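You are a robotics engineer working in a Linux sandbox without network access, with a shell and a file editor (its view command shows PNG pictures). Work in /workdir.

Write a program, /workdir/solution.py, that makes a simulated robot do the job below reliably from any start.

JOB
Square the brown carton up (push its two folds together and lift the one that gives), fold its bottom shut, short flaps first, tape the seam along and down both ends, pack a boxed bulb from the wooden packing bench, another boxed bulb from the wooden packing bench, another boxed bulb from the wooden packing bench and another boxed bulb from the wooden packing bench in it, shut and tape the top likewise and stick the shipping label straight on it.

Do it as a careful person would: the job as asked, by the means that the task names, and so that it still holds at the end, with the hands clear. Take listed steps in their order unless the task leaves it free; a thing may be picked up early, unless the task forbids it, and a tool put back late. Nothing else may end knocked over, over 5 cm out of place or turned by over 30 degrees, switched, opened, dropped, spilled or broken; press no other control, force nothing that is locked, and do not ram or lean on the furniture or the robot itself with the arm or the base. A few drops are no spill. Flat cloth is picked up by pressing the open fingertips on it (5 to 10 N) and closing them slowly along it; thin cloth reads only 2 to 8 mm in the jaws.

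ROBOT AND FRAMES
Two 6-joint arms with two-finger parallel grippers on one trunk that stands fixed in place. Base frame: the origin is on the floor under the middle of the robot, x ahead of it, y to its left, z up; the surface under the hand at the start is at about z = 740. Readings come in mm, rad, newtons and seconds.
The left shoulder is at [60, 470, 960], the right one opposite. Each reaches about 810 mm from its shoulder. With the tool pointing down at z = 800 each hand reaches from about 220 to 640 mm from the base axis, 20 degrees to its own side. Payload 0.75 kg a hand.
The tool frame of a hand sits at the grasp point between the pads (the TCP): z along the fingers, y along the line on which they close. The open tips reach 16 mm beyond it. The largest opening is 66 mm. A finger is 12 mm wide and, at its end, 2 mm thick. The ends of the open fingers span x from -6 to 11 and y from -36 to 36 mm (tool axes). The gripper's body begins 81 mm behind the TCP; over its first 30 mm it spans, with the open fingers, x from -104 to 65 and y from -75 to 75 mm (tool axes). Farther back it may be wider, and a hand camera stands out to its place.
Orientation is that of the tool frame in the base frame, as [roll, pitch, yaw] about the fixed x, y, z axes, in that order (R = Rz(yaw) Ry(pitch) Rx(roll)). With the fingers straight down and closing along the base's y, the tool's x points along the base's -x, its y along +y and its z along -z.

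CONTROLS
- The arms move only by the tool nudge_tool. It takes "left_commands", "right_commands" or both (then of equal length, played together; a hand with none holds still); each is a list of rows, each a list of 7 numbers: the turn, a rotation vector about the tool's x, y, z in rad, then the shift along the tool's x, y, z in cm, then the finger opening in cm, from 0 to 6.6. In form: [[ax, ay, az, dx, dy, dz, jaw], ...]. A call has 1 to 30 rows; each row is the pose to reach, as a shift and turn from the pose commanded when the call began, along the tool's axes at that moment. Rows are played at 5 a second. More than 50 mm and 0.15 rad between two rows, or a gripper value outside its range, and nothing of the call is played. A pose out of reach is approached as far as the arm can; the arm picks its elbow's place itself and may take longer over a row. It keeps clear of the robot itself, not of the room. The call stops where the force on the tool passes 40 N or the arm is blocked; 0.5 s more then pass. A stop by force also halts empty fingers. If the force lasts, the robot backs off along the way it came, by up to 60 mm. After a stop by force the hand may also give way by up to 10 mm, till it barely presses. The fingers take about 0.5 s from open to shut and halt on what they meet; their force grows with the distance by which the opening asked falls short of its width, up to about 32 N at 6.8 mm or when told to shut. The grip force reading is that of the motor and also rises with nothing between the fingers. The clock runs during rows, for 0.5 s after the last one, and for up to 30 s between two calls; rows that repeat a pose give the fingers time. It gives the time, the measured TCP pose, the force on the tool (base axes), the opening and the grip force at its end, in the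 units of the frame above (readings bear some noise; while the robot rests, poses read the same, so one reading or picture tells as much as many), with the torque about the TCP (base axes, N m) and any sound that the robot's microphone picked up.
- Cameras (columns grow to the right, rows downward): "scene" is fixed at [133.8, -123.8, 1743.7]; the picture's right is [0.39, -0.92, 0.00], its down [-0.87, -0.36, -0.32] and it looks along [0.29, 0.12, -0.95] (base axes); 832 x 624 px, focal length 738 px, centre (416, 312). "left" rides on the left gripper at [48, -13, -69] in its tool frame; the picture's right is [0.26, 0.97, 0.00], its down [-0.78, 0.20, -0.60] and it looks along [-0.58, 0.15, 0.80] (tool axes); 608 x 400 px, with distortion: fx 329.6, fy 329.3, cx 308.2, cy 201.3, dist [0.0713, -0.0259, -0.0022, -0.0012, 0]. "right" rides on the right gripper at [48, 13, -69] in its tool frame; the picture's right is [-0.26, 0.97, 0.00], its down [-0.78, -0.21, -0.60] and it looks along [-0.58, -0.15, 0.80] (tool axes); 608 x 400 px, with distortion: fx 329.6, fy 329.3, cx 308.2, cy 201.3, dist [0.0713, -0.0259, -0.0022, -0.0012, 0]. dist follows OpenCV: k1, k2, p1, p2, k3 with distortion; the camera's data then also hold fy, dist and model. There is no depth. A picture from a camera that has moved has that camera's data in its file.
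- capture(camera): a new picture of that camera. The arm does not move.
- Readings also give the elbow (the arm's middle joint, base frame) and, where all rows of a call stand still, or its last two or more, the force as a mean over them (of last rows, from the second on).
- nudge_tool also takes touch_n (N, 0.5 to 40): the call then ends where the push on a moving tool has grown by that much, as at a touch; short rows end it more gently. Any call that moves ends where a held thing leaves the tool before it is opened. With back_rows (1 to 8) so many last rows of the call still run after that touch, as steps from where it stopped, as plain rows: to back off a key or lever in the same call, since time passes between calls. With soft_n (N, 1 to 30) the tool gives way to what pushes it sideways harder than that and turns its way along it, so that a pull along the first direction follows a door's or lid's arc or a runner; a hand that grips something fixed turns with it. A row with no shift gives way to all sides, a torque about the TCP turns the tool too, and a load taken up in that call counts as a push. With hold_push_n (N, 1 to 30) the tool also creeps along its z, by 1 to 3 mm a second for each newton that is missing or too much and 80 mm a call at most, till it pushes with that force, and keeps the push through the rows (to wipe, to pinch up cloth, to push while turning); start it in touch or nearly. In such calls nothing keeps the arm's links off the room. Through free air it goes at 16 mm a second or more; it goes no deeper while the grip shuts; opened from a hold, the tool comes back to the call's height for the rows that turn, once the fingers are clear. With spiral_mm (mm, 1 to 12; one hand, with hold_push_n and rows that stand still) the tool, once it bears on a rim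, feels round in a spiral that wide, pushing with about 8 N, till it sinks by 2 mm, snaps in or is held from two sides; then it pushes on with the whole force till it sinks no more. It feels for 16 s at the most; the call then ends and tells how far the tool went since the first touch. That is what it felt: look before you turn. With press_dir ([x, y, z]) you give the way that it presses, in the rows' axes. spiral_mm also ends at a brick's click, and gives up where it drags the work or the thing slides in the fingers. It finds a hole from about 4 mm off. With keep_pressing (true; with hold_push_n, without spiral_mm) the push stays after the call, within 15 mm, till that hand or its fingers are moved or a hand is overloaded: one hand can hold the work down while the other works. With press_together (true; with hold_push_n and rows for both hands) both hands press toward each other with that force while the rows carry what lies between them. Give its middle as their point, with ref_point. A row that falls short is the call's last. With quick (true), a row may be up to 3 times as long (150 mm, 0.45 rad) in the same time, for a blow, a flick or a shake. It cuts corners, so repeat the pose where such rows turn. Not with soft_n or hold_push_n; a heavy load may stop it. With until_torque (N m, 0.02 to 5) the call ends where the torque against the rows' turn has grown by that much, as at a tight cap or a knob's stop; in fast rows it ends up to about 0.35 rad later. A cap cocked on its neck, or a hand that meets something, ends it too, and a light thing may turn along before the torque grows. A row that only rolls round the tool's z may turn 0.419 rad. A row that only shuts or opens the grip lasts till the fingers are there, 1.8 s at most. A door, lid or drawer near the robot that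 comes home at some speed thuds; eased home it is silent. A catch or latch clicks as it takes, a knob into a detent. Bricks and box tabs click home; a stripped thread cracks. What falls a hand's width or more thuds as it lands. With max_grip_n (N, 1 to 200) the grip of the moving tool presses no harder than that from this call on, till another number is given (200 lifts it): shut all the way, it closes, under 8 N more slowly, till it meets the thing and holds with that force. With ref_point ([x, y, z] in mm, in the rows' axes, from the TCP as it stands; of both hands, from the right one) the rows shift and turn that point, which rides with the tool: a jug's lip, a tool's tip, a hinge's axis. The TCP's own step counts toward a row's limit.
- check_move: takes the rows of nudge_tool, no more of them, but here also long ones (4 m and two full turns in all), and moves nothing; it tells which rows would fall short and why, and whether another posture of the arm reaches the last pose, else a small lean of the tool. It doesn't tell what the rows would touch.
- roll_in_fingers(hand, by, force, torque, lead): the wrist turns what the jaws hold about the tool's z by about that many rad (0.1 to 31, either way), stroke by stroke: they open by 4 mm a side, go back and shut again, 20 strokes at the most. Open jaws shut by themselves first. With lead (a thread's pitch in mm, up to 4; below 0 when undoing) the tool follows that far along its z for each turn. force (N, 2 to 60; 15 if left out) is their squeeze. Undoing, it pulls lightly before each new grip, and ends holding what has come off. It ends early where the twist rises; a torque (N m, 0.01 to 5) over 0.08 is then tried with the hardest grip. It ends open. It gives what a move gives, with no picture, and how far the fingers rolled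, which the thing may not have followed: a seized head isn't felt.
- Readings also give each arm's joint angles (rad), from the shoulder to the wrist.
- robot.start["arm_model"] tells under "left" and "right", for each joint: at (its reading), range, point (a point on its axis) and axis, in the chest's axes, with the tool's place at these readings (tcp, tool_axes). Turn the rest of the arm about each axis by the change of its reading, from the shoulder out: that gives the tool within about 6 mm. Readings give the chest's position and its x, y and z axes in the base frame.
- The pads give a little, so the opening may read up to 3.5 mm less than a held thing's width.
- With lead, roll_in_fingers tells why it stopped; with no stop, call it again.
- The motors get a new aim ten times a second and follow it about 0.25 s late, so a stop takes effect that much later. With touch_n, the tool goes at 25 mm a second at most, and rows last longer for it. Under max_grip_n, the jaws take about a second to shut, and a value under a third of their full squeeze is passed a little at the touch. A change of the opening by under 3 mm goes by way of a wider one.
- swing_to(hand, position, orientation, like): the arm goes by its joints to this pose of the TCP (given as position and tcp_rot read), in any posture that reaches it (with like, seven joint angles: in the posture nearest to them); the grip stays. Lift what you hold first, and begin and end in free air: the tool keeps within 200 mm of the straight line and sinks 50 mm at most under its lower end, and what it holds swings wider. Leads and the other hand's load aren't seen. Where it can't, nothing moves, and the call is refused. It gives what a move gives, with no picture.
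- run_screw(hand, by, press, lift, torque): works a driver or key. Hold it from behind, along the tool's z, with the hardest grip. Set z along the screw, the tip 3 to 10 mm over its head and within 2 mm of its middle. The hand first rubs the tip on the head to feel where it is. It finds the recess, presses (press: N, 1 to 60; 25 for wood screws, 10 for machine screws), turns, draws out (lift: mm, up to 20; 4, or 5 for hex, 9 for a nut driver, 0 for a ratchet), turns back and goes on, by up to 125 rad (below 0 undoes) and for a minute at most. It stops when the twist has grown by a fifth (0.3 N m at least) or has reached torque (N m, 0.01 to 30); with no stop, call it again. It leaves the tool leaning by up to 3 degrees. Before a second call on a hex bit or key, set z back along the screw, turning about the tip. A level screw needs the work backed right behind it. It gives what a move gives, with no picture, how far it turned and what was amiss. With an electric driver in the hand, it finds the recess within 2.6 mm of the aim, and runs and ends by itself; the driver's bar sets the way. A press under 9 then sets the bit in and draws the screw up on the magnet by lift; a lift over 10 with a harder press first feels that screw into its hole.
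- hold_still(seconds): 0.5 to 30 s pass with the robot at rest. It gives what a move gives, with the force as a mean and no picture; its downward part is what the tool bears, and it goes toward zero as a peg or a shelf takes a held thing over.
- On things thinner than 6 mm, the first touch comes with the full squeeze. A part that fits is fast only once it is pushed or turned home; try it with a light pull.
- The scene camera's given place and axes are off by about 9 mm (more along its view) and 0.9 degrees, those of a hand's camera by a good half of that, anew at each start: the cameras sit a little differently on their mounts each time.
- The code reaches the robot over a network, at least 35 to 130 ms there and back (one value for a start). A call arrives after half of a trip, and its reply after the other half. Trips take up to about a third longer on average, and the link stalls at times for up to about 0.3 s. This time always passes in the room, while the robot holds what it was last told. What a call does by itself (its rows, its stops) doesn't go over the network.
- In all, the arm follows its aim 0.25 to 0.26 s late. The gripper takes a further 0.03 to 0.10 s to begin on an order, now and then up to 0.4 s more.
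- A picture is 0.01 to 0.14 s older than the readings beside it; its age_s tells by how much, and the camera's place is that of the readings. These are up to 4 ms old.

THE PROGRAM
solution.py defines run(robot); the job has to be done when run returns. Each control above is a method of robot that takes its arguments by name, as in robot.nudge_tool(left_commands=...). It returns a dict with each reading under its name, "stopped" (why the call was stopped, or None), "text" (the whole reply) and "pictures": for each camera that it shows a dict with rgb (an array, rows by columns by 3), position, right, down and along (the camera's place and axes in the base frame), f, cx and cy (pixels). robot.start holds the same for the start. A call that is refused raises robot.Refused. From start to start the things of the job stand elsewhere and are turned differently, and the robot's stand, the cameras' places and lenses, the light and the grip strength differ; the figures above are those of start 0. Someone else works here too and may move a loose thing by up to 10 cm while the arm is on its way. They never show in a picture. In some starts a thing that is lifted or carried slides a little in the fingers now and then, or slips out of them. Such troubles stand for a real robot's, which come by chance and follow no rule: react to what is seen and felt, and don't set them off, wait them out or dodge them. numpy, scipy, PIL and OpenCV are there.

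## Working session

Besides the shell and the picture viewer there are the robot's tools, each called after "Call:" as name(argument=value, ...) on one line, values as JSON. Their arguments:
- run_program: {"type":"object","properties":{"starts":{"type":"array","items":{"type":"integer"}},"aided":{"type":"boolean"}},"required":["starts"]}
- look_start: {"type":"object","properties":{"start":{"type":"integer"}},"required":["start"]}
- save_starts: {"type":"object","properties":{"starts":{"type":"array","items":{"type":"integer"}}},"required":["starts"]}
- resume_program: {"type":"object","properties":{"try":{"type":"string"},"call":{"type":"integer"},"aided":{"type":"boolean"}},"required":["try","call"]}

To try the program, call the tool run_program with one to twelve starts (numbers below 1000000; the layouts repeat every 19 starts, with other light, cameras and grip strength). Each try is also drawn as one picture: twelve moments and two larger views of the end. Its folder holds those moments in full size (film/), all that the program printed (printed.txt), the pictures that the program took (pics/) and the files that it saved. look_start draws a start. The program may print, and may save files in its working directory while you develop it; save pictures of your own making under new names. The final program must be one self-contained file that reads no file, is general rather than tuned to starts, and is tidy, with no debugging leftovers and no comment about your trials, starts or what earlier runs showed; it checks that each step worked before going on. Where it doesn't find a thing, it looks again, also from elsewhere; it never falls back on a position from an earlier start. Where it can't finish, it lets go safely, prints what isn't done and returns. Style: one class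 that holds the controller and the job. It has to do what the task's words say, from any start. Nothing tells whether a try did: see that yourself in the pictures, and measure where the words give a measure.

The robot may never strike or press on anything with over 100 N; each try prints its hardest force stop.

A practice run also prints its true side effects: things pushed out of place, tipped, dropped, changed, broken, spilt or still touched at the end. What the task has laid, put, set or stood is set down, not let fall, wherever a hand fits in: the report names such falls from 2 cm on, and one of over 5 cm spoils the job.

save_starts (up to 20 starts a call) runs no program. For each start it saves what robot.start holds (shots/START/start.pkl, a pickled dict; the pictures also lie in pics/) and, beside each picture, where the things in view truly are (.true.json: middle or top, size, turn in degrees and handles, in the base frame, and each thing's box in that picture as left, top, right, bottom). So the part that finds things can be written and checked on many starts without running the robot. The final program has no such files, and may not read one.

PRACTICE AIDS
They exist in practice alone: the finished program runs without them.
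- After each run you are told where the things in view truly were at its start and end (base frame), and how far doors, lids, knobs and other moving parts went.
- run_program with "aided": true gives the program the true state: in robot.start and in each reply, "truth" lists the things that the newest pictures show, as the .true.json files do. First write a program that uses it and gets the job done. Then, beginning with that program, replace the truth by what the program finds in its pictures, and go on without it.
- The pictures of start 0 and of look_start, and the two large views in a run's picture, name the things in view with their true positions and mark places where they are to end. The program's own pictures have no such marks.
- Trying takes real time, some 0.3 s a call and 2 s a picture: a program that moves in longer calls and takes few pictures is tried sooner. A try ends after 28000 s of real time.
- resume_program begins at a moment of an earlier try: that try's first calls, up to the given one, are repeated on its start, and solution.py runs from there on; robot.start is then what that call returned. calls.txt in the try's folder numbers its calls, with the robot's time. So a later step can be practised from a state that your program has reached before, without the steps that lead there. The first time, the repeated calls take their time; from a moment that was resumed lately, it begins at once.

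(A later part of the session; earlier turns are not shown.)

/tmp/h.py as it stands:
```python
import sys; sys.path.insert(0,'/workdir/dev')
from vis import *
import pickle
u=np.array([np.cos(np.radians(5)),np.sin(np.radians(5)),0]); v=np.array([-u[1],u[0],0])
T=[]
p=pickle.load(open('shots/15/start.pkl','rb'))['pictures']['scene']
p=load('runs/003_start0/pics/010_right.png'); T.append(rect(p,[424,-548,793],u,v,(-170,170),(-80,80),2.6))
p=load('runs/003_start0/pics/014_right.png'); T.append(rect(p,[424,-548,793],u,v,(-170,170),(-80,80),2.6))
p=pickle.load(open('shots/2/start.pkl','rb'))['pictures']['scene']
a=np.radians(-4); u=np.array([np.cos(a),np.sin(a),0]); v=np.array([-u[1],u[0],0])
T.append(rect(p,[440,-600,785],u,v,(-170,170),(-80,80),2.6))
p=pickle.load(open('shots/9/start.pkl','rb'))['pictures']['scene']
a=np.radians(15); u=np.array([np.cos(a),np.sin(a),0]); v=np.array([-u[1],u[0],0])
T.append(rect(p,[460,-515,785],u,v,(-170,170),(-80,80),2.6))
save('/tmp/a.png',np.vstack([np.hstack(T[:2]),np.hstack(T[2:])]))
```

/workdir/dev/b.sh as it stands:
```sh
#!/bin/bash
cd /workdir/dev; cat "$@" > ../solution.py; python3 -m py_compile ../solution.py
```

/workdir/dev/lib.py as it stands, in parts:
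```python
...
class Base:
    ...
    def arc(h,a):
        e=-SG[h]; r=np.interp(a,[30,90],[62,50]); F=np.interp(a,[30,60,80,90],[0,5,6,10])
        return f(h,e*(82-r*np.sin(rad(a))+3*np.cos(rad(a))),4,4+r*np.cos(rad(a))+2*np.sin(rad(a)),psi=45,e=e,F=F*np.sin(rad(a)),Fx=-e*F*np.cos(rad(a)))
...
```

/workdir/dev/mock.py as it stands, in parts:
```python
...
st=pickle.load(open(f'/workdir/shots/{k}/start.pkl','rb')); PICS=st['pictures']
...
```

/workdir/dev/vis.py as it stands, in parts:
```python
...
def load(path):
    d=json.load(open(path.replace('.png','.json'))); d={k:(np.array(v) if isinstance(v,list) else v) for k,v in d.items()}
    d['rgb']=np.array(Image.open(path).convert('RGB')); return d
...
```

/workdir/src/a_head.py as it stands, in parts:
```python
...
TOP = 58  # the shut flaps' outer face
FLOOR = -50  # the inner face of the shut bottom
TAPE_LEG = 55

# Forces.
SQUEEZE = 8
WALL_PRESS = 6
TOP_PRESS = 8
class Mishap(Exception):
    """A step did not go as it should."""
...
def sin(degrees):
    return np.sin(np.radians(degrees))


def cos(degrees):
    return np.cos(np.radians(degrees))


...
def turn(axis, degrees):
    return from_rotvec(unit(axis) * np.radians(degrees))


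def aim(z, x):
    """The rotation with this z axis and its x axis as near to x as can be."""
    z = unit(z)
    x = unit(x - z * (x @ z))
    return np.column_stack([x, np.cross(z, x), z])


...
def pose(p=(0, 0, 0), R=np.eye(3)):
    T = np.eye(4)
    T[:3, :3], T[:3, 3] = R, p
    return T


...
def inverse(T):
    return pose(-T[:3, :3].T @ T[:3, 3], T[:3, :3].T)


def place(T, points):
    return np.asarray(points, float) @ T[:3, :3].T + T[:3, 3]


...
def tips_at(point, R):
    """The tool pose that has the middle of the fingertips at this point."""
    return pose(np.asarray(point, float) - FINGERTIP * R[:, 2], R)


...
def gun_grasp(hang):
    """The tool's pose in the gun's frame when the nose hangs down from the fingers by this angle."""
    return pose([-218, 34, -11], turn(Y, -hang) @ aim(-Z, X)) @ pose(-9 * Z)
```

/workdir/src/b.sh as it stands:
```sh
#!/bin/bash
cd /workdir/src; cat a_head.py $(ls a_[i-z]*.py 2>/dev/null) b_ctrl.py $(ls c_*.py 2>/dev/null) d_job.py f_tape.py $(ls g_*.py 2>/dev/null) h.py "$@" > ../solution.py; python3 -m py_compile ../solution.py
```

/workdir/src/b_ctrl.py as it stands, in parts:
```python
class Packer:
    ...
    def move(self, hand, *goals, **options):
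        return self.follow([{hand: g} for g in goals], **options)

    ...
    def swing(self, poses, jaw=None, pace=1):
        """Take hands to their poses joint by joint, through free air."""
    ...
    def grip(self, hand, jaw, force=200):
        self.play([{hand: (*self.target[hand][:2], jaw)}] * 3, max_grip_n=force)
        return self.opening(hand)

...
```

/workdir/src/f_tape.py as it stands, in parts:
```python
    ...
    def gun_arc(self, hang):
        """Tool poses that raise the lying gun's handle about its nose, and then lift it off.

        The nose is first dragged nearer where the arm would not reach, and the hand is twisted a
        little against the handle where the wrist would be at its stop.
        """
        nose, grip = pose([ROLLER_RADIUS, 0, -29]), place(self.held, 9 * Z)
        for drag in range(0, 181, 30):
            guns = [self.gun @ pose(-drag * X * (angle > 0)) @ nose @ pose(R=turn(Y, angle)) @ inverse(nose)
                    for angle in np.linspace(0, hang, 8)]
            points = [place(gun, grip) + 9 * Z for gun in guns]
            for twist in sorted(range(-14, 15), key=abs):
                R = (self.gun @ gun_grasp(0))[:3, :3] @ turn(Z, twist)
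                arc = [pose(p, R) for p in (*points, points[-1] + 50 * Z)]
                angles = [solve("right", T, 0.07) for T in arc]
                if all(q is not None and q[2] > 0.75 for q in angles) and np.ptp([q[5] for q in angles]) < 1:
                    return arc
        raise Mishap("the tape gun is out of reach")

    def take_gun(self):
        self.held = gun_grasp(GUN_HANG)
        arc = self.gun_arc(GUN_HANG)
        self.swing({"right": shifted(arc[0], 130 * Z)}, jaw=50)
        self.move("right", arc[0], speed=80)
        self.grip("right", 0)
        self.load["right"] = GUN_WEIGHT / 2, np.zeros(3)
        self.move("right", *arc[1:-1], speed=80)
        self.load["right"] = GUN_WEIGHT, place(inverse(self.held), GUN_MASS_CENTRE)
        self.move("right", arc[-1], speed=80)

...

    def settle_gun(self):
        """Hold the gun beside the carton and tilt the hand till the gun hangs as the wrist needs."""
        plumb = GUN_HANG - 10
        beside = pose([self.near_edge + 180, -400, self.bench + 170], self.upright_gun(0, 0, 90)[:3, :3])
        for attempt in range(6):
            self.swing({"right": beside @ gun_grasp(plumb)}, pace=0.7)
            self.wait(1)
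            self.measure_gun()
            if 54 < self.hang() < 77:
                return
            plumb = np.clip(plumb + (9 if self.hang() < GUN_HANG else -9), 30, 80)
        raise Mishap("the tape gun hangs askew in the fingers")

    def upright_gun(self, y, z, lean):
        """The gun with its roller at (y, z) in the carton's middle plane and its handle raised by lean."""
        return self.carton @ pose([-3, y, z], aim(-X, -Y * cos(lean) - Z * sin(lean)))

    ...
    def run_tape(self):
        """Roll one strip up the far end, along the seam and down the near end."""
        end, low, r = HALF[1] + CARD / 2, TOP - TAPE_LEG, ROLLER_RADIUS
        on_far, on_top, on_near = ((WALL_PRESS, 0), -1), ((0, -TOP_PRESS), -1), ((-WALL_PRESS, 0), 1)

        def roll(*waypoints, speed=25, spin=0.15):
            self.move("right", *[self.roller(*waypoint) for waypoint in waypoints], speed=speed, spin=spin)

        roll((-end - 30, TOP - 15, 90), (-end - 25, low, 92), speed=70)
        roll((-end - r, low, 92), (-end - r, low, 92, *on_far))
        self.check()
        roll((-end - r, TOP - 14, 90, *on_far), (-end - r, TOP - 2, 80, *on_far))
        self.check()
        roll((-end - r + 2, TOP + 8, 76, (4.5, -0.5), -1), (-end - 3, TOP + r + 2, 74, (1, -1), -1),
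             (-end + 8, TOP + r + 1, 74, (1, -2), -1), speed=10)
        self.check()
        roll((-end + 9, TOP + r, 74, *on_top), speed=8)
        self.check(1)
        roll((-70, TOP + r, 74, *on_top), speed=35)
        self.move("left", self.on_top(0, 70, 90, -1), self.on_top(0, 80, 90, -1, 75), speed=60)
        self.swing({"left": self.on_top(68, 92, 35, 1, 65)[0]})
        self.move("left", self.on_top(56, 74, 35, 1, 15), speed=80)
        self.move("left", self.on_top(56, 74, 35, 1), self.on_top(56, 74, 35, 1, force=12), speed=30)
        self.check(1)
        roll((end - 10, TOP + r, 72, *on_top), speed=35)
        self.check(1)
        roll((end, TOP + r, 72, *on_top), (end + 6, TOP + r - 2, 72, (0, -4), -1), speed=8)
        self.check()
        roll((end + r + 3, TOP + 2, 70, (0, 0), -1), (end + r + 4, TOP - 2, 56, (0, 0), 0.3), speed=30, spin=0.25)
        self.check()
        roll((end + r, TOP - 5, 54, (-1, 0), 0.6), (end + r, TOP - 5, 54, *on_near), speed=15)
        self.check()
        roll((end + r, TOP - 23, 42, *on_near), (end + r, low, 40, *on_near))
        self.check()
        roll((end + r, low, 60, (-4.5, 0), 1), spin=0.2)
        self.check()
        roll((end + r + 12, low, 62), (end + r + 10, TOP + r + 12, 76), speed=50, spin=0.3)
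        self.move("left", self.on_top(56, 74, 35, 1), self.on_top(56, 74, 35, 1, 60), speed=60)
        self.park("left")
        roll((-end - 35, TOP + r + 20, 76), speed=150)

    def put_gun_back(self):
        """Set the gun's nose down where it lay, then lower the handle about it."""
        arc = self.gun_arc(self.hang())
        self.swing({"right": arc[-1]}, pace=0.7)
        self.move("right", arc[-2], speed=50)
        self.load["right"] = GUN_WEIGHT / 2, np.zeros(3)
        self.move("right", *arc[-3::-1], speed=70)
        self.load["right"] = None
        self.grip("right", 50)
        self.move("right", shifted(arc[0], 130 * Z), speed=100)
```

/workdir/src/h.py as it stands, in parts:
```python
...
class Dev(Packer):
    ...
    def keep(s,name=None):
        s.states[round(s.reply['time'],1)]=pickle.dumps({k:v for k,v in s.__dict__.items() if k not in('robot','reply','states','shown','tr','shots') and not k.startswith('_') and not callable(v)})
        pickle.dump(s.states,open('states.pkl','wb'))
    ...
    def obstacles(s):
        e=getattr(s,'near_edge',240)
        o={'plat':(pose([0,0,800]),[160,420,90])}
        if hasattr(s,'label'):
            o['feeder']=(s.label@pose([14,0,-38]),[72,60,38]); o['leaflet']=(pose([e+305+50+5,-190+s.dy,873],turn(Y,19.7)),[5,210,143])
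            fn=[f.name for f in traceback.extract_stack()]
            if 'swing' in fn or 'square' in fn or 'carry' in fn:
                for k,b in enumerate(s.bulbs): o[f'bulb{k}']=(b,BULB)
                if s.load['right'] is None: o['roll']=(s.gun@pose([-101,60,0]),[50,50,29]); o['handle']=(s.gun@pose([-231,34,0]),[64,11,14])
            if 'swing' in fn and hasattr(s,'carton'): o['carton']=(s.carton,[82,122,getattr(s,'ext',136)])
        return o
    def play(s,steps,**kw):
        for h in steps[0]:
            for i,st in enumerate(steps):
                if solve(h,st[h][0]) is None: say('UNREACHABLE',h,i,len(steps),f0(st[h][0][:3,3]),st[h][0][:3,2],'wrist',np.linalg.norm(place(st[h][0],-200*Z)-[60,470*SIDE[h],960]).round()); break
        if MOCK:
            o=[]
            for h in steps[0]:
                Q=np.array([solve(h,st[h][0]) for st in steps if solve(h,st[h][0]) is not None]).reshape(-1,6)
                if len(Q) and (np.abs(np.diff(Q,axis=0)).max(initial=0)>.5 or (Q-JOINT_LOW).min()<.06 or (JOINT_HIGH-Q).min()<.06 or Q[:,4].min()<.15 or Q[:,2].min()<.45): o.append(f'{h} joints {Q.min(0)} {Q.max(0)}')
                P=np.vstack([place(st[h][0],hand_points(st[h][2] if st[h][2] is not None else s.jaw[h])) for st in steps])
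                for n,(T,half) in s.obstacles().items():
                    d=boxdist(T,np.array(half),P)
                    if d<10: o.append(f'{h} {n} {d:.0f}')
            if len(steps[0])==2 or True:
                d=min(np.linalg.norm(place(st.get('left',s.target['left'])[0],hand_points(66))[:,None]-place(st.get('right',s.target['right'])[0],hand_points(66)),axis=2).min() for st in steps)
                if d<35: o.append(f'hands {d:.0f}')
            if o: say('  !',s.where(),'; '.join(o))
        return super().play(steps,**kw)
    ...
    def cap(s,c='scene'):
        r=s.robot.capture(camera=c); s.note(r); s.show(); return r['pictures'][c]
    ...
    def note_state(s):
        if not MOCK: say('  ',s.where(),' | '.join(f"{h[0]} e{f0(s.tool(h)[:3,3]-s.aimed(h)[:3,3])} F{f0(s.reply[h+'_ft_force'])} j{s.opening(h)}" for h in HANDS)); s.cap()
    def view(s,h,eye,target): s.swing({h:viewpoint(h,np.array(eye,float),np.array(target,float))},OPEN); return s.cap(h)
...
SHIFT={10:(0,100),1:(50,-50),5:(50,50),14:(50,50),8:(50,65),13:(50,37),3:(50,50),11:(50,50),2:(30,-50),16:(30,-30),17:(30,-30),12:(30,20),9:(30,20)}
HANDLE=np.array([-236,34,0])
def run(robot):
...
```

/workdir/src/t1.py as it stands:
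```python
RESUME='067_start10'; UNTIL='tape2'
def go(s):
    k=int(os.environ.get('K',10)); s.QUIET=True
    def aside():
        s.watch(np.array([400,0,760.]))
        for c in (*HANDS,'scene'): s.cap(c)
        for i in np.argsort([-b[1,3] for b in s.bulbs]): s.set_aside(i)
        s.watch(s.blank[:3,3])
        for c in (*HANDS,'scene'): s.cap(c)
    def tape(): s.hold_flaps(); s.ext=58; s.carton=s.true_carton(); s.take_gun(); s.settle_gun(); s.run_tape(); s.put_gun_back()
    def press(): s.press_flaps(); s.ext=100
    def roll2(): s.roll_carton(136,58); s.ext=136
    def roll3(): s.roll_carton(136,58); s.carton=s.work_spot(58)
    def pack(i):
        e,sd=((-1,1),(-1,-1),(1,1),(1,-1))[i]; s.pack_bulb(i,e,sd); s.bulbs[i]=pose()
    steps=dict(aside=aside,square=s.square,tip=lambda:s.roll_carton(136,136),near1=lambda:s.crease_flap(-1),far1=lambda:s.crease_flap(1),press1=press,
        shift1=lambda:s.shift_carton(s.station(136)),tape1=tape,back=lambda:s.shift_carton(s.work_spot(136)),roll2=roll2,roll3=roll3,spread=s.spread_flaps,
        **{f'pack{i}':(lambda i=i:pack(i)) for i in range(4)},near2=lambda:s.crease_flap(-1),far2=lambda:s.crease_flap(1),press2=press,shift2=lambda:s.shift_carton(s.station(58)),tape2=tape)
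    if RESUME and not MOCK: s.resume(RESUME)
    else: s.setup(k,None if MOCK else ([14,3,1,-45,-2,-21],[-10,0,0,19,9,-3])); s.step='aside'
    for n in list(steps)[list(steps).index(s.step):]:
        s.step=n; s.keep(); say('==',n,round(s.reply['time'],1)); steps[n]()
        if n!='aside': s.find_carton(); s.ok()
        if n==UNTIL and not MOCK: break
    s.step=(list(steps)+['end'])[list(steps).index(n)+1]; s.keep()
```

Call:
resume_program(try="067_start10", call=314, aided=true)

```text
start 10: the program ran to its end; ended at 942 s after 80 calls; force stops 0; side effects: bulb carton front top is still touched; tape gun is still touched; picture: runs/068_start10/film.png
truly, at the start (base frame, mm): brown carton middle [390.0, -40.0, 742.0], turned -90.0 degrees; boxed bulb middle [467.0, 173.0, 764.0], turned 148.0 degrees; brown carton inside top [340.0, -40.0, 823.0], turned -90.0 degrees; boxed bulb middle [309.0, 265.0, 764.0], turned -4.0 degrees; boxed bulb middle [435.0, 264.0, 764.0], turned 5.0 degrees; boxed bulb middle [303.0, 170.0, 764.0], turned 3.0 degrees; shipping label middle [575.0, 215.0, 815.0], turned -90.0 degrees; brown carton left bottom flap middle [298.0, 0.0, 748.0], turned to 0.0 degrees (shut 90.0, open 0.0); brown carton front bottom flap middle [294.0, -40.0, 742.0], turned to 0.0 degrees (shut 90.0, open 0.0); label feeder middle [601.0, 215.0, 777.0], turned -90.0 degrees; brown carton left wall middle [390.0, 0.0, 748.0], turned to 2.0 degrees (shut 90.0, open 0.0); brown carton back bottom flap middle [294.0, -200.0, 751.0], turned to 0.0 degrees (shut 90.0, open 0.0); brown carton back wall middle [390.0, -200.0, 751.0], turned to 178.0 degrees (shut 90.0, open 0.0); brown carton left top flap middle [482.0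, 0.0, 748.0], turned to 0.0 degrees (shut 90.0, open 0.0); brown carton front top flap middle [486.0, -40.0, 742.0], turned to 0.0 degrees (shut 90.0, open 0.0); brown carton back top flap middle [486.0, -200.0, 751.0], turned to 0.0 degrees (shut 90.0, open 0.0)
truly, at the end (base frame, mm): brown carton middle [420.0, -153.0, 797.0], turned -44.0 degrees; shipping label middle [575.0, 215.0, 815.0], turned -90.0 degrees; brown carton left top flap middle [304.0, -155.0, 849.0], turned to 90.0 degrees (shut 90.0, open 0.0); brown carton front top flap middle [391.0, -182.0, 853.0], turned to 90.3 degrees (shut 90.0, open 0.0); brown carton left wall middle [275.0, -127.0, 797.0], turned to 89.9 degrees (shut 90.0, open 0.0); red tape gun middle [273.0, -133.0, 1005.0], turned -50.0 degrees; brown carton back top flap middle [334.0, -241.0, 853.0], turned to 90.3 degrees (shut 90.0, open 0.0); brown carton right top flap middle [421.0, -268.0, 849.0], turned to 90.0 degrees (shut 90.0, open 0.0); brown carton back wall middle [306.0, -270.0, 797.0], turned to 90.1 degrees (shut 90.0, open 0.0); brown carton right wall middle [450.0, -296.0, 797.0], turned to 89.9 degrees (shut 90.0, open 0.0); carton leaflet middle [626.0, -66.0, 873.0], turned -97.0 degrees; label feeder middle [601.0, 215.0, 777.0], turned -90.0 degrees
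truly, parts that move: brown carton left bottom flap turns from 90 (shut) to 0 (open) degrees: 0 at the start, 0 to 90 on the way, 89.7 at the end; brown carton front bottom flap turns from 90 (shut) to 0 (open) degrees: 0 at the start, 0 to 90.3 on the way, 90 at the end; brown carton left wall turns from 90 (shut) to 0 (open) degrees: 2 at the start, 2 to 90.1 on the way, 89.9 at the end; brown carton back bottom flap turns from 90 (shut) to 0 (open) degrees: 0 at the start, 0 to 90.3 on the way, 90 at the end; brown carton back wall turns from 90 (shut) to 0 (open) degrees: 178 at the start, 89.9 to 178 on the way, 90.1 at the end; brown carton left top flap turns from 90 (shut) to 0 (open) degrees: 0 at the start, 0 to 96.4 on the way, 90 at the end; brown carton front top flap turns from 90 (shut) to 0 (open) degrees: 0 at the start, -43 to 90.3 on the way, 90.3 at the end; brown carton back top flap turns from 90 (shut) to 0 (open) degrees: 0 at the start, -41 to 90.3 on the way, 90.3 at the end
ABORT roller not on top
```

```bash
cd /workdir; cat runs/068_start10/log.txt | grep -v "heard: rip" | cut -c1-200 | head -60;  python3 dev/m.py last 4 0.75 300,130,832,560 $(ls runs/068_start10/pics | grep scene.png | tail -12 | cut -c1-3)
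```

```text
== near2 738.7
   crease_flap:528 l e[0 -6 7] F[1 -6 13] j66.0 | r e[1 5 7] F[1 4 13] j66.0
   T: bbf=90 btf=-20 carton[454 4 797]y-93t90 label[575 215 815]y-90t0 lbf=90 ltf=96 lw=90 rbf=90 rtf=96
   crease_flap:532 l e[-3 -7 7] F[3 -6 12] j27.5 | r e[-4 7 6] F[4 7 11] j27.2
   T: btf=70 fbf=90 ftf=-22 ltf=91 rtf=91
   T: btf=37 ltf=86 rtf=86
   carton [372 9 798] -3.2 moved [ 2.8 -1.  -0.1] z 797.0 res 2.0 ['right', 'left', 'back']
== far2 777.3
   crease_flap:528 l e[1 0 6] F[-2 5 14] j66.0 | r e[1 0 5] F[-4 -6 16] j66.0
   T: ltf=96 rtf=97
   crease_flap:532 l e[1 -3 6] F[1 -3 12] j26.2 | r e[3 2 6] F[2 3 11] j25.2
   T: btf=36 carton[450 5 797]y-93t90 ftf=71 ltf=92 rtf=91
   T: ftf=38 ltf=86 rtf=86
   carton [368 9 798] -3.0 moved [-3.7  0.9  0.2] z 797.0 res 2.1 ['left', 'right', 'back']
== press2 811.2
   press_flaps:551 l e[2 1 1] F[-1 0 16] j66.0 | r e[-2 -2 -1] F[-4 -5 19] j66.0
   T: btf=90 ftf=90 ltf=90 rtf=90
   T: btf=51 ftf=51 ltf=87 rtf=87
   carton [368 9 798] -3.0 moved [-0. -0.  0.] z 797.0 res 2.1 ['right', 'left', 'back']
== shift2 844.4
   T: btf=50 carton[420 -153 797]y-44t90
   carton [362 -212 798] 46.0 moved [2.4 3.4 0. ] z 797.0 res 1.9 ['left', 'back', 'right']
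== tape2 860.8
   T: btf=90 ftf=90 ltf=90 rtf=90
   gun in hand [  75.82    0.52   -0.4  -234.77   32.67  -10.47]
   c [0 0 0] -0.1 roller [-1 -136 2] hang,pry,twist [77 -8 0] at [-235 35 -11] lean 90
   c [0 0 0] -0.1 roller [1 -136 54] hang,pry,twist [77 -9 0] at [-235 35 -11] lean 79
   c [0 0 0] -0.1 roller [-1 -91 67] hang,pry,twist [76 -1 1] at [-236 34 -11] lean 79
   c [0 0 0] -0.1 roller [0 -92 67] hang,pry,twist [76 -2 -1] at [-236 34 -11] lean 78
   c [0 0 0] -0.1 roller [-8 -53 67] hang,pry,twist [76 -1 -1] at [-236 33 -11] lean 78
   c [0 0 0] -0.1 roller [-9 139 57] hang,pry,twist [76 0 0] at [-237 33 -11] lean 78
ABORT roller not on top
                               ~~~~~~~~^^
  File "solution.py", line 840, in tape
    def tape(): s.hold_flaps(); s.ext=58; s.carton=s.true_carton(); s.take_gun(); s.settle_gun(); s.run_tape(); s.put_gun_back()
                                                                                                  ~~~~~~~~~~^^
  File "solution.py", line 668, in run_tape
    self.check(1)
    ~~~~~~~~~~^^^
  File "solution.py", line 824, in check
    if top and G[2,3]<62: raise Mishap('roller not on top')
                          ^^^^^^^^^^^^^^^^^^^^^^^^^^^^^^^^^
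<run_path>.Mishap: roller not on top

(1596, 966)
```

View /tmp/m.png

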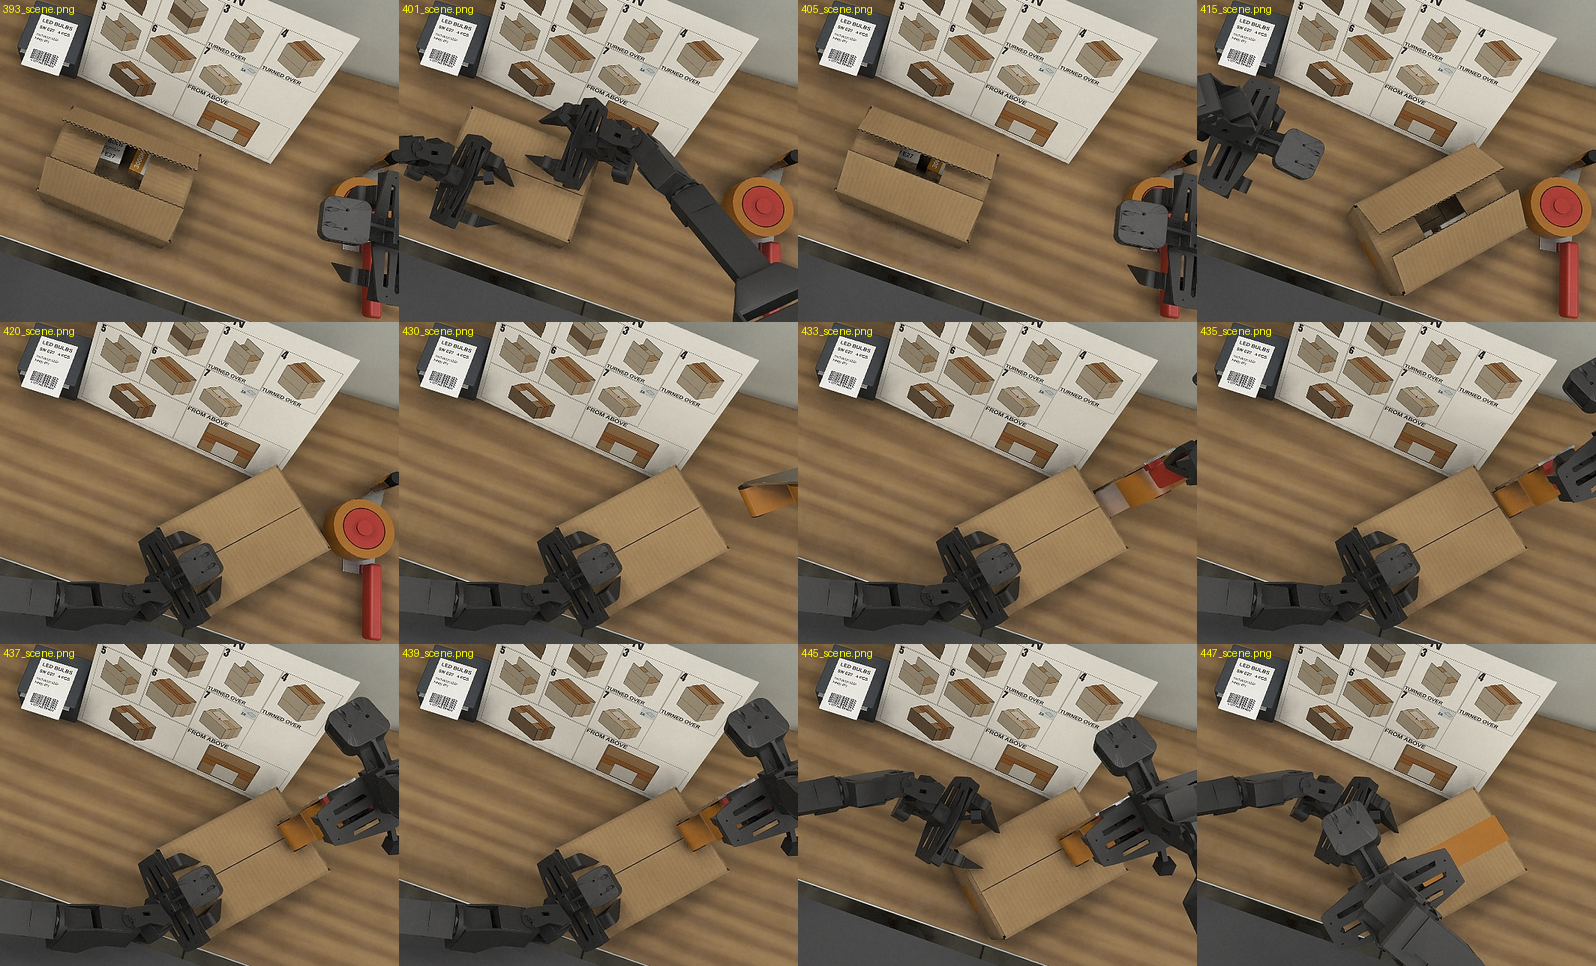

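```bash
cd /workdir; python3 - <<'E'
import cv2,glob,numpy as np
fs=[f for r in ('061','066','067','068') for f in sorted(glob.glob(f'runs/{r}_start10/pics/*scene.png')) if r!='061' or int(f.split('/')[-1][:3])<90]
ref=cv2.imread(fs[1],0); t=ref[62:92,480:600]; last=None
for f in fs:
    im=cv2.imread(f,0); r=cv2.matchTemplate(im[0:200,400:750],t,cv2.TM_CCOEFF_NORMED); _,m,_,l=cv2.minMaxLoc(r)
    if l!=last: print(f,round(m,2),l)
    last=l
E
```

```text
runs/061_start10/pics/000_scene.png 1.0 (80, 62)
runs/066_start10/pics/177_scene.png 0.5 (69, 60)
runs/067_start10/pics/170_scene.png 1.0 (80, 62)
runs/067_start10/pics/181_scene.png 0.51 (68, 56)
```

```bash
cd /workdir; ls runs/067_start10/pics | grep png | head -12 | tr '\n' ' '; sed -n 132,152p runs/067_start10/calls.txt | tr '\n' ';'; python3 dev/m.py 067 3 0.65 - $(ls runs/067_start10/pics | grep scene.png | head -5 | cut -c1-3) 'film/0[0-3]*'
```

```text
167_right.png 170_scene.png 178_scene.png 181_scene.png 194_scene.png 197_scene.png 200_scene.png 202_scene.png 204_scene.png 206_scene.png 212_scene.png 214_scene.png 132 302.0 s capture;133 304.8 s nudge_tool;134 308.5 s nudge_tool;135 308.6 s capture;136 315.3 s nudge_tool;137 320.6 s nudge_tool;138 323.0 s nudge_tool;139 324.5 s nudge_tool;140 329.4 s nudge_tool;141 330.8 s nudge_tool;142 330.9 s capture;143 337.6 s nudge_tool;144 341.9 s nudge_tool;145 342.0 s capture;146 349.0 s nudge_tool;147 353.3 s nudge_tool;148 354.9 s nudge_tool;149 361.2 s nudge_tool;150 362.5 s nudge_tool;151 364.5 s nudge_tool;152 365.6 s nudge_tool;(1620, 1215)
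```

View /tmp/m.png

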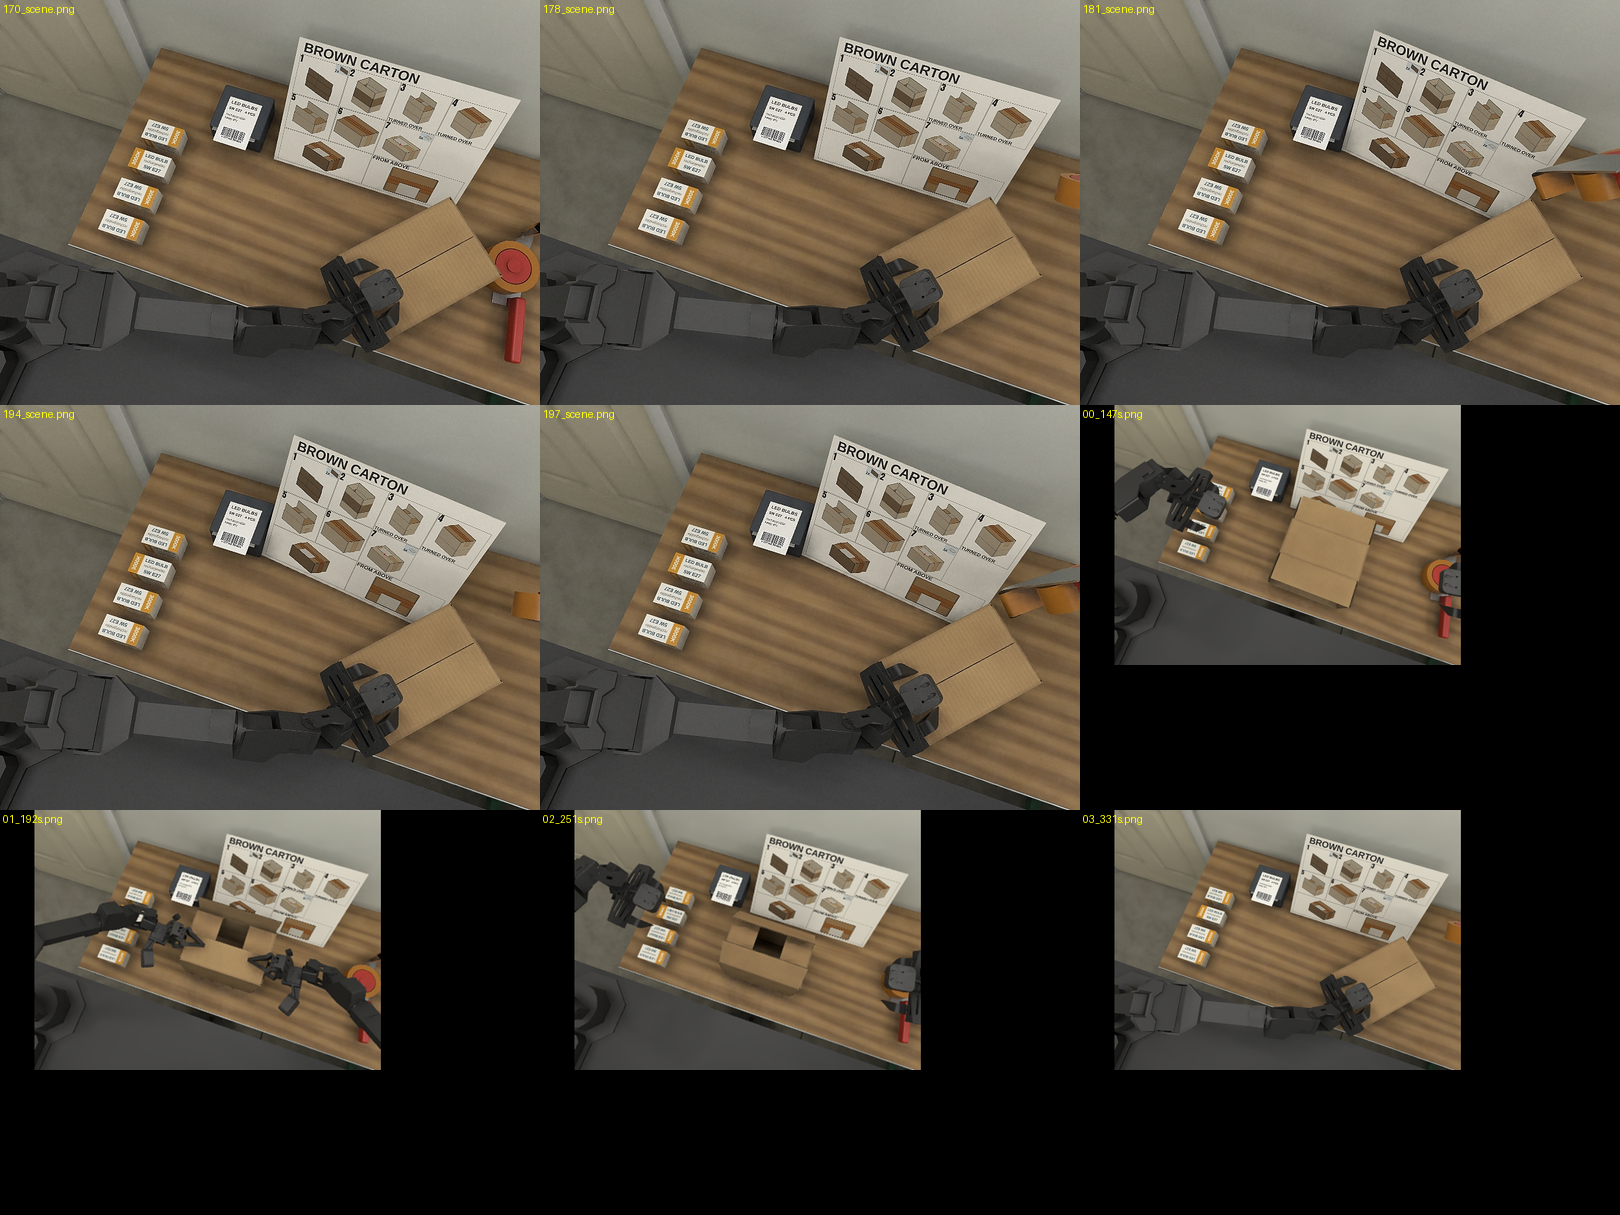

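```bash
cd /workdir/src; python3 - <<'E'
s=open('f_tape.py').read()
s=s.replace("""            points = [place(gun, grip) + 9 * Z for gun in guns]
""","""            points = [place(gun, grip) + 9 * Z for gun in guns]
            points += [points[-1] + 40 * Z, [self.near_edge + 110, points[-1][1] - 20, points[-1][2] + 80]]
""").replace("for p in (*points, points[-1] + 50 * Z)]","for p in points]")
s=s.replace("and then lift it off.","lift it off and draw it near.")
s=s.replace('*arc[1:-1], speed=80','*arc[1:-2], speed=80').replace('self.move("right", arc[-1], speed=80)','self.move("right", *arc[-2:], speed=100)')
s=s.replace('self.move("right", arc[-2], speed=50)','self.move("right", arc[-2], speed=100)\n        self.move("right", arc[-3], speed=50)').replace("*arc[-3::-1]","*arc[-4::-1]")
s=s.replace("[self.near_edge + 180, -400, self.bench + 170]","[self.near_edge + 170, -490, self.bench + 150]")
s=s.replace("roll((-end + 9, TOP + r, 74, *on_top), speed=8)","roll((-end + 9, TOP + r, 74, *on_top), (-end + 15, TOP + r, 64, *on_top), speed=10)")
s=s.replace("roll((-70, TOP + r, 74,","roll((-70, TOP + r, 64,").replace("(end - 10, TOP + r, 72,","(end - 10, TOP + r, 64,")
s=s.replace("(end, TOP + r, 72, *on_top), (end + 6, TOP + r - 2, 72,","(end, TOP + r, 64, *on_top), (end + 6, TOP + r - 2, 64,").replace("TOP + 2, 70, (0, 0)","TOP + 2, 63, (0, 0)")
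s=s.replace("        roll((-end - 35, TOP + r + 20, 76), speed=150)\n","        roll((-end - 35, TOP + r + 20, 76), speed=150)\n        self.move(\"right\", self.beside_carton() @ self.held)\n")
s=s.replace("""        beside = pose([self.near_edge + 170, -490, self.bench + 150], self.upright_gun(0, 0, 90)[:3, :3])
""","").replace("beside @ gun_grasp(plumb)","self.beside_carton() @ gun_grasp(plumb)")
s=s.replace("    def settle_gun",'''    def beside_carton(self):
        """Where the hanging gun has room to turn."""
        return pose([self.near_edge + 170, -490, self.bench + 150], self.upright_gun(0, 0, 90)[:3, :3])

    def settle_gun''')
s=s.replace("roll((-end - 30, TOP - 15, 90), (-end - 25, low, 92), speed=70)","roll((-end - 40, TOP - 15, 90), speed=120)\n        roll((-end - 25, low, 92), speed=70)")
open('f_tape.py','w').write(s)
s=open('h.py').read()
s=s.replace("                for n,(T,half) in s.obstacles().items():","                if s.load[h] is not None: P=np.vstack([P]+[place(st[h][0]@inverse(s.held),GUNP) for st in steps])\n                for n,(T,half) in s.obstacles().items():")
s=s.replace("HANDLE=np","GUNP=np.array([[-101+53*cos(a),60.5+53*sin(a),z] for a in range(0,360,30) for z in (-28,28)]+[[x,y,z] for x in (11,-60) for y in (-11,11) for z in (-28,28)])\nHANDLE=np")
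s=s.replace("if 'swing' in fn and hasattr(s,'carton')","if ('swing' in fn or 'take_gun' in fn or 'put_gun_back' in fn) and hasattr(s,'carton')")
open('h.py','w').write(s)
s=open('t1.py').read()
s=s.replace("'067_start10'","'068_start10'")
open('t1.py','w').write(s)
E
./b.sh t1.py;  python3 ../dev/mock.py 10 | grep -v '^=='; grep " 860\.[0-9] s\| 861\.[0-9] s" ../runs/068_start10/calls.txt
```

```text
  ! settle_gun:615 right carton -29
  ! run_tape:668 left carton 8
  ! put_gun_back:693 right carton -19
  ! spread_flaps:564 hands 29
  ! carry:469 left plat 7
  ! carry:470 left plat 3
  ! run_tape:668 left carton 6
mock done 307 calls 924 s
361 860.8 s nudge_tool
362 860.9 s capture
363 861.1 s capture
364 861.2 s capture
```

```bash
cd /workdir/src; sed -i 's/points\[-1\]\[1\] - 20, points\[-1\]\[2\] + 80\]/min(points[-1][1], -560), points[-1][2] + 80]/; s/self.near_edge + 170, -490, self.bench + 150/self.near_edge + 150, -550, self.bench + 150/' f_tape.py; ./b.sh t1.py;  python3 ../dev/mock.py 10 | grep -v '^=='
```

```text
  ! run_tape:668 left carton 8
  ! spread_flaps:564 hands 29
  ! carry:469 left plat 7
  ! carry:470 left plat 3
  ! run_tape:668 left carton 6
mock done 307 calls 925 s
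```

```bash
cd /workdir/src; cat > g_label.py <<'E'

    # ------------------------------------------------------------------ the label

    def on_label(self, label, along=0, up=0, pitch=LABEL_PITCH):
        """The left tool's pose with the label's near end between its fingertips."""
        R = aim(X * cos(pitch) - Z * sin(pitch), -Y)
        return label @ tips_at([LABEL_PINCH - LABEL[0] + along, 0, up - 2], R)

    def take_label(self):
        self.swing({"left": self.on_label(self.label, -45, 50)}, 30)
        self.move("left", self.on_label(self.label, -25), self.on_label(self.label), speed=50)
        self.note_state()
        self.grip("left", 0)
        self.note_state()
        self.move("left", self.on_label(self.label, 5, 22), speed=25)
        self.note_state()
        self.move("left", self.on_label(self.label, 12, 52), speed=25)
        self.note_state()
        self.move("left", self.on_label(self.label, 5, 130), speed=60)
E
python3 - <<'E'
s=open('a_head.py').read()
s=s.replace("TAPE_LEG = 55\n","TAPE_LEG = 55\nLABEL = np.array([57, 38])\nLABEL_PINCH = 14\nLABEL_PITCH = 28\n")
open('a_head.py','w').write(s)
s=open('t1.py').read()
s=s.replace("tape2=tape)","tape2=tape,label=label)").replace("UNTIL='tape2'","UNTIL='label'")
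s=s.replace("    def press():","""    def label():
        s.view('right',[400,-50,1000],s.label[:3,3]); s.take_label(); s.cap('left')
        P=s.on_label(pose([420,60,960],turn(Z,-44))); s.swing({'left':P}); s.cap(); s.cap('left'); s.view('right',[300,-130,980],[420,60,940]); s.keep(); raise Mishap('end')
    def press():""")
open('t1.py','w').write(s)
E
./b.sh t1.py;  python3 ../dev/mock.py 10 | grep -v '^==' | head -20
```

```text
  ! run_tape:671 left carton 8
  ! spread_flaps:567 hands 29
  ! carry:472 left plat 7
  ! carry:473 left plat 3
  ! run_tape:671 left carton 6
  ! take_label:713 hands 20
  ! take_label:714 left feeder -7
  ! take_label:716 left feeder -4
  ! take_label:718 left feeder 1
ABORT end
go(s)
         ~~^^^
  File "solution.py", line 886, in go
    s.step=n; s.keep(); say('==',n,round(s.reply['time'],1)); steps[n]()
                                                              ~~~~~~~~^^
  File "solution.py", line 874, in label
    P=s.on_label(pose([420,60,960],turn(Z,-44))); s.swing({'left':P}); s.cap(); s.cap('left'); s.view('right',[300,-130,980],[420,60,940]); s.keep(); raise Mishap('end')
                                                                                                                                                      ^^^^^^^^^^^^^^^^^^^
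s.Mishap: end
```

```bash
cd /workdir/src; sed -i "s/s.view('right',\[400,-50,1000\],s.label\[:3,3\]); s.take_label()/s.take_label()/; s/s.view('right',\[300,-130,980\],\[420,60,940\])/s.view('right',[330,-120,990],[420,60,940])/" t1.py; ./b.sh t1.py;  python3 ../dev/mock.py 10 | grep  '!' | tail -5
```

```text
  ! carry:473 left plat 3
  ! run_tape:671 left carton 6
  ! take_label:714 left feeder -7
  ! take_label:716 left feeder -4
  ! take_label:718 left feeder 1
```

Call:
resume_program(try="068_start10", call=364, aided=true)

```text
start 10: the program ran to its end; ended at 1043 s after 74 calls; force stops 0; side effects: carton label is still touched; picture: runs/069_start10/film.png
truly, at the start (base frame, mm): brown carton middle [390.0, -40.0, 742.0], turned -90.0 degrees; boxed bulb middle [467.0, 173.0, 764.0], turned 148.0 degrees; brown carton inside top [340.0, -40.0, 823.0], turned -90.0 degrees; boxed bulb middle [309.0, 265.0, 764.0], turned -4.0 degrees; boxed bulb middle [435.0, 264.0, 764.0], turned 5.0 degrees; boxed bulb middle [303.0, 170.0, 764.0], turned 3.0 degrees; shipping label middle [575.0, 215.0, 815.0], turned -90.0 degrees; brown carton left bottom flap middle [298.0, 0.0, 748.0], turned to 0.0 degrees (shut 90.0, open 0.0); brown carton front bottom flap middle [294.0, -40.0, 742.0], turned to 0.0 degrees (shut 90.0, open 0.0); label feeder middle [601.0, 215.0, 777.0], turned -90.0 degrees; brown carton left wall middle [390.0, 0.0, 748.0], turned to 2.0 degrees (shut 90.0, open 0.0); brown carton back bottom flap middle [294.0, -200.0, 751.0], turned to 0.0 degrees (shut 90.0, open 0.0); brown carton back wall middle [390.0, -200.0, 751.0], turned to 178.0 degrees (shut 90.0, open 0.0); brown carton left top flap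 middle [482.0, 0.0, 748.0], turned to 0.0 degrees (shut 90.0, open 0.0); brown carton front top flap middle [486.0, -40.0, 742.0], turned to 0.0 degrees (shut 90.0, open 0.0); brown carton back top flap middle [486.0, -200.0, 751.0], turned to 0.0 degrees (shut 90.0, open 0.0)
truly, at the end (base frame, mm): brown carton middle [420.0, -153.0, 797.0], turned -44.0 degrees; shipping label middle [410.0, 69.0, 926.0], turned -134.0 degrees; brown carton left top flap middle [305.0, -155.0, 849.0], turned to 90.0 degrees (shut 90.0, open 0.0); brown carton front top flap middle [392.0, -182.0, 853.0], turned to 90.3 degrees (shut 90.0, open 0.0); brown carton left wall middle [275.0, -127.0, 797.0], turned to 89.9 degrees (shut 90.0, open 0.0); brown carton back top flap middle [334.0, -241.0, 853.0], turned to 90.3 degrees (shut 90.0, open 0.0); brown carton right top flap middle [422.0, -268.0, 849.0], turned to 90.0 degrees (shut 90.0, open 0.0); brown carton back wall middle [306.0, -271.0, 797.0], turned to 90.1 degrees (shut 90.0, open 0.0); carton leaflet middle [627.0, -66.0, 873.0], turned -97.0 degrees; brown carton right wall middle [451.0, -296.0, 797.0], turned to 89.9 degrees (shut 90.0, open 0.0); label feeder middle [601.0, 215.0, 777.0], turned -90.0 degrees
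truly, parts that move: brown carton left bottom flap turns from 90 (shut) to 0 (open) degrees: 0 at the start, 0 to 89.7 on the way, 89.7 at the end; brown carton front bottom flap turns from 90 (shut) to 0 (open) degrees: 0 at the start, 0 to 90 on the way, 90 at the end; brown carton left wall turns from 90 (shut) to 0 (open) degrees: 2 at the start, 2 to 90 on the way, 89.9 at the end; brown carton back bottom flap turns from 90 (shut) to 0 (open) degrees: 0 at the start, 0 to 90 on the way, 90 at the end; brown carton back wall turns from 90 (shut) to 0 (open) degrees: 178 at the start, 90 to 178 on the way, 90.1 at the end; brown carton left top flap turns from 90 (shut) to 0 (open) degrees: 0 at the start, 0 to 96.4 on the way, 90 at the end; brown carton front top flap turns from 90 (shut) to 0 (open) degrees: 0 at the start, -21.8 to 90.3 on the way, 90.3 at the end; brown carton back top flap turns from 90 (shut) to 0 (open) degrees: 0 at the start, -20.4 to 90.3 on the way, 90.3 at the end
ABORT end
```

```bash
cd /workdir; cat runs/069_start10/log.txt | grep -v "heard: rip" | cut -c1-200 | head -60;  python3 dev/m.py last 4 0.75 200,80,732,480 $(ls runs/069_start10/pics | grep png | tail -11 | cut -c1-3)
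```

```text
== tape2 861.2
   T: btf=90 carton[420 -153 797]y-44t90 ftf=90 label[575 215 815]y-90t0 ltf=90 lw=90 rbf=90 rtf=90
   gun in hand [  76.84    0.34    0.12 -234.95   33.09  -10.16]
   c [0 0 0] -0.1 roller [4 -136 2] hang,pry,twist [79 -8 0] at [-235 35 -11] lean 90
   c [0 0 0] -0.1 roller [4 -136 52] hang,pry,twist [79 -8 -1] at [-235 34 -12] lean 79
   c [0 0 0] -0.1 roller [0 -89 68] hang,pry,twist [77 -1 -1] at [-236 33 -12] lean 79
   c [0 0 0] -0.1 roller [-2 -87 67] hang,pry,twist [77 -1 0] at [-236 34 -12] lean 69
   c [0 0 0] -0.1 roller [-7 -65 68] hang,pry,twist [77 -5 0] at [-235 34 -12] lean 65
   c [0 0 0] -0.1 roller [-6 107 67] hang,pry,twist [77 -7 -1] at [-236 34 -13] lean 63
   c [0 0 0] -0.1 roller [-7 161 54] hang,pry,twist [78 2 0] at [-236 33 -12] lean 72
   T: carton[420 -152 797]y-44t90
   c [0 0 0] -0.1 roller [-1 132 58] hang,pry,twist [78 2 0] at [-236 33 -12] lean 55
   T: carton[420 -153 797]y-44t90
   c [0 0 0] 0.1 roller [5 101 68] hang,pry,twist [77 6 0] at [-244 25 -8] lean 50
   c [0 0 0] 0.1 roller [4 67 69] hang,pry,twist [78 -7 0] at [-237 35 -12] lean 22
   c [0 0 0] 0.1 roller [13 41 68] hang,pry,twist [78 -8 0] at [-237 34 -13] lean 40
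   >> heard: snap
   carton [363 -212 798] 46.2 moved [ 0.3 -0.2  0.1] z 797.0 res 2.3 ['left', 'back', 'right']
== label 1019.6
   take_label:715 l e[1 0 0] F[-2 1 1] j29.9 | r e[0 1 3] F[0 0 -1] j65.6
   take_label:717 l e[2 -1 4] F[-12 7 13] j3.1 | r e[0 1 3] F[0 0 -1] j65.6
   T: label[576 215 819]y-90t0
   take_label:719 l e[0 -1 -1] F[2 0 -3] j0.3 | r e[0 1 3] F[0 -1 0] j65.6
   T: label[577 214 829]y-90t14
   take_label:721 l e[0 -1 -3] F[0 -1 -3] j0.3 | r e[0 1 4] F[1 0 0] j65.6
   T: label[579 215 843]y-90t30
   T: label[568 214 914]y-90t41
   T: label[410 69 926]y-134t43
   T: label[411 68 927]y-134t41
   T: label[410 69 926]y-134t42
ABORT end
      ~~^^^
  File "solution.py", line 886, in go
    s.step=n; s.keep(); say('==',n,round(s.reply['time'],1)); steps[n]()
                                                              ~~~~~~~~^^
  File "solution.py", line 874, in label
    P=s.on_label(pose([420,60,960],turn(Z,-44))); s.swing({'left':P}); s.cap(); s.cap('left'); s.view('right',[330,-120,990],[420,60,940]); s.keep(); raise Mishap('end')
                                                                                                                                                      ^^^^^^^^^^^^^^^^^^^
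<run_path>.Mishap: end

(1824, 900)
```

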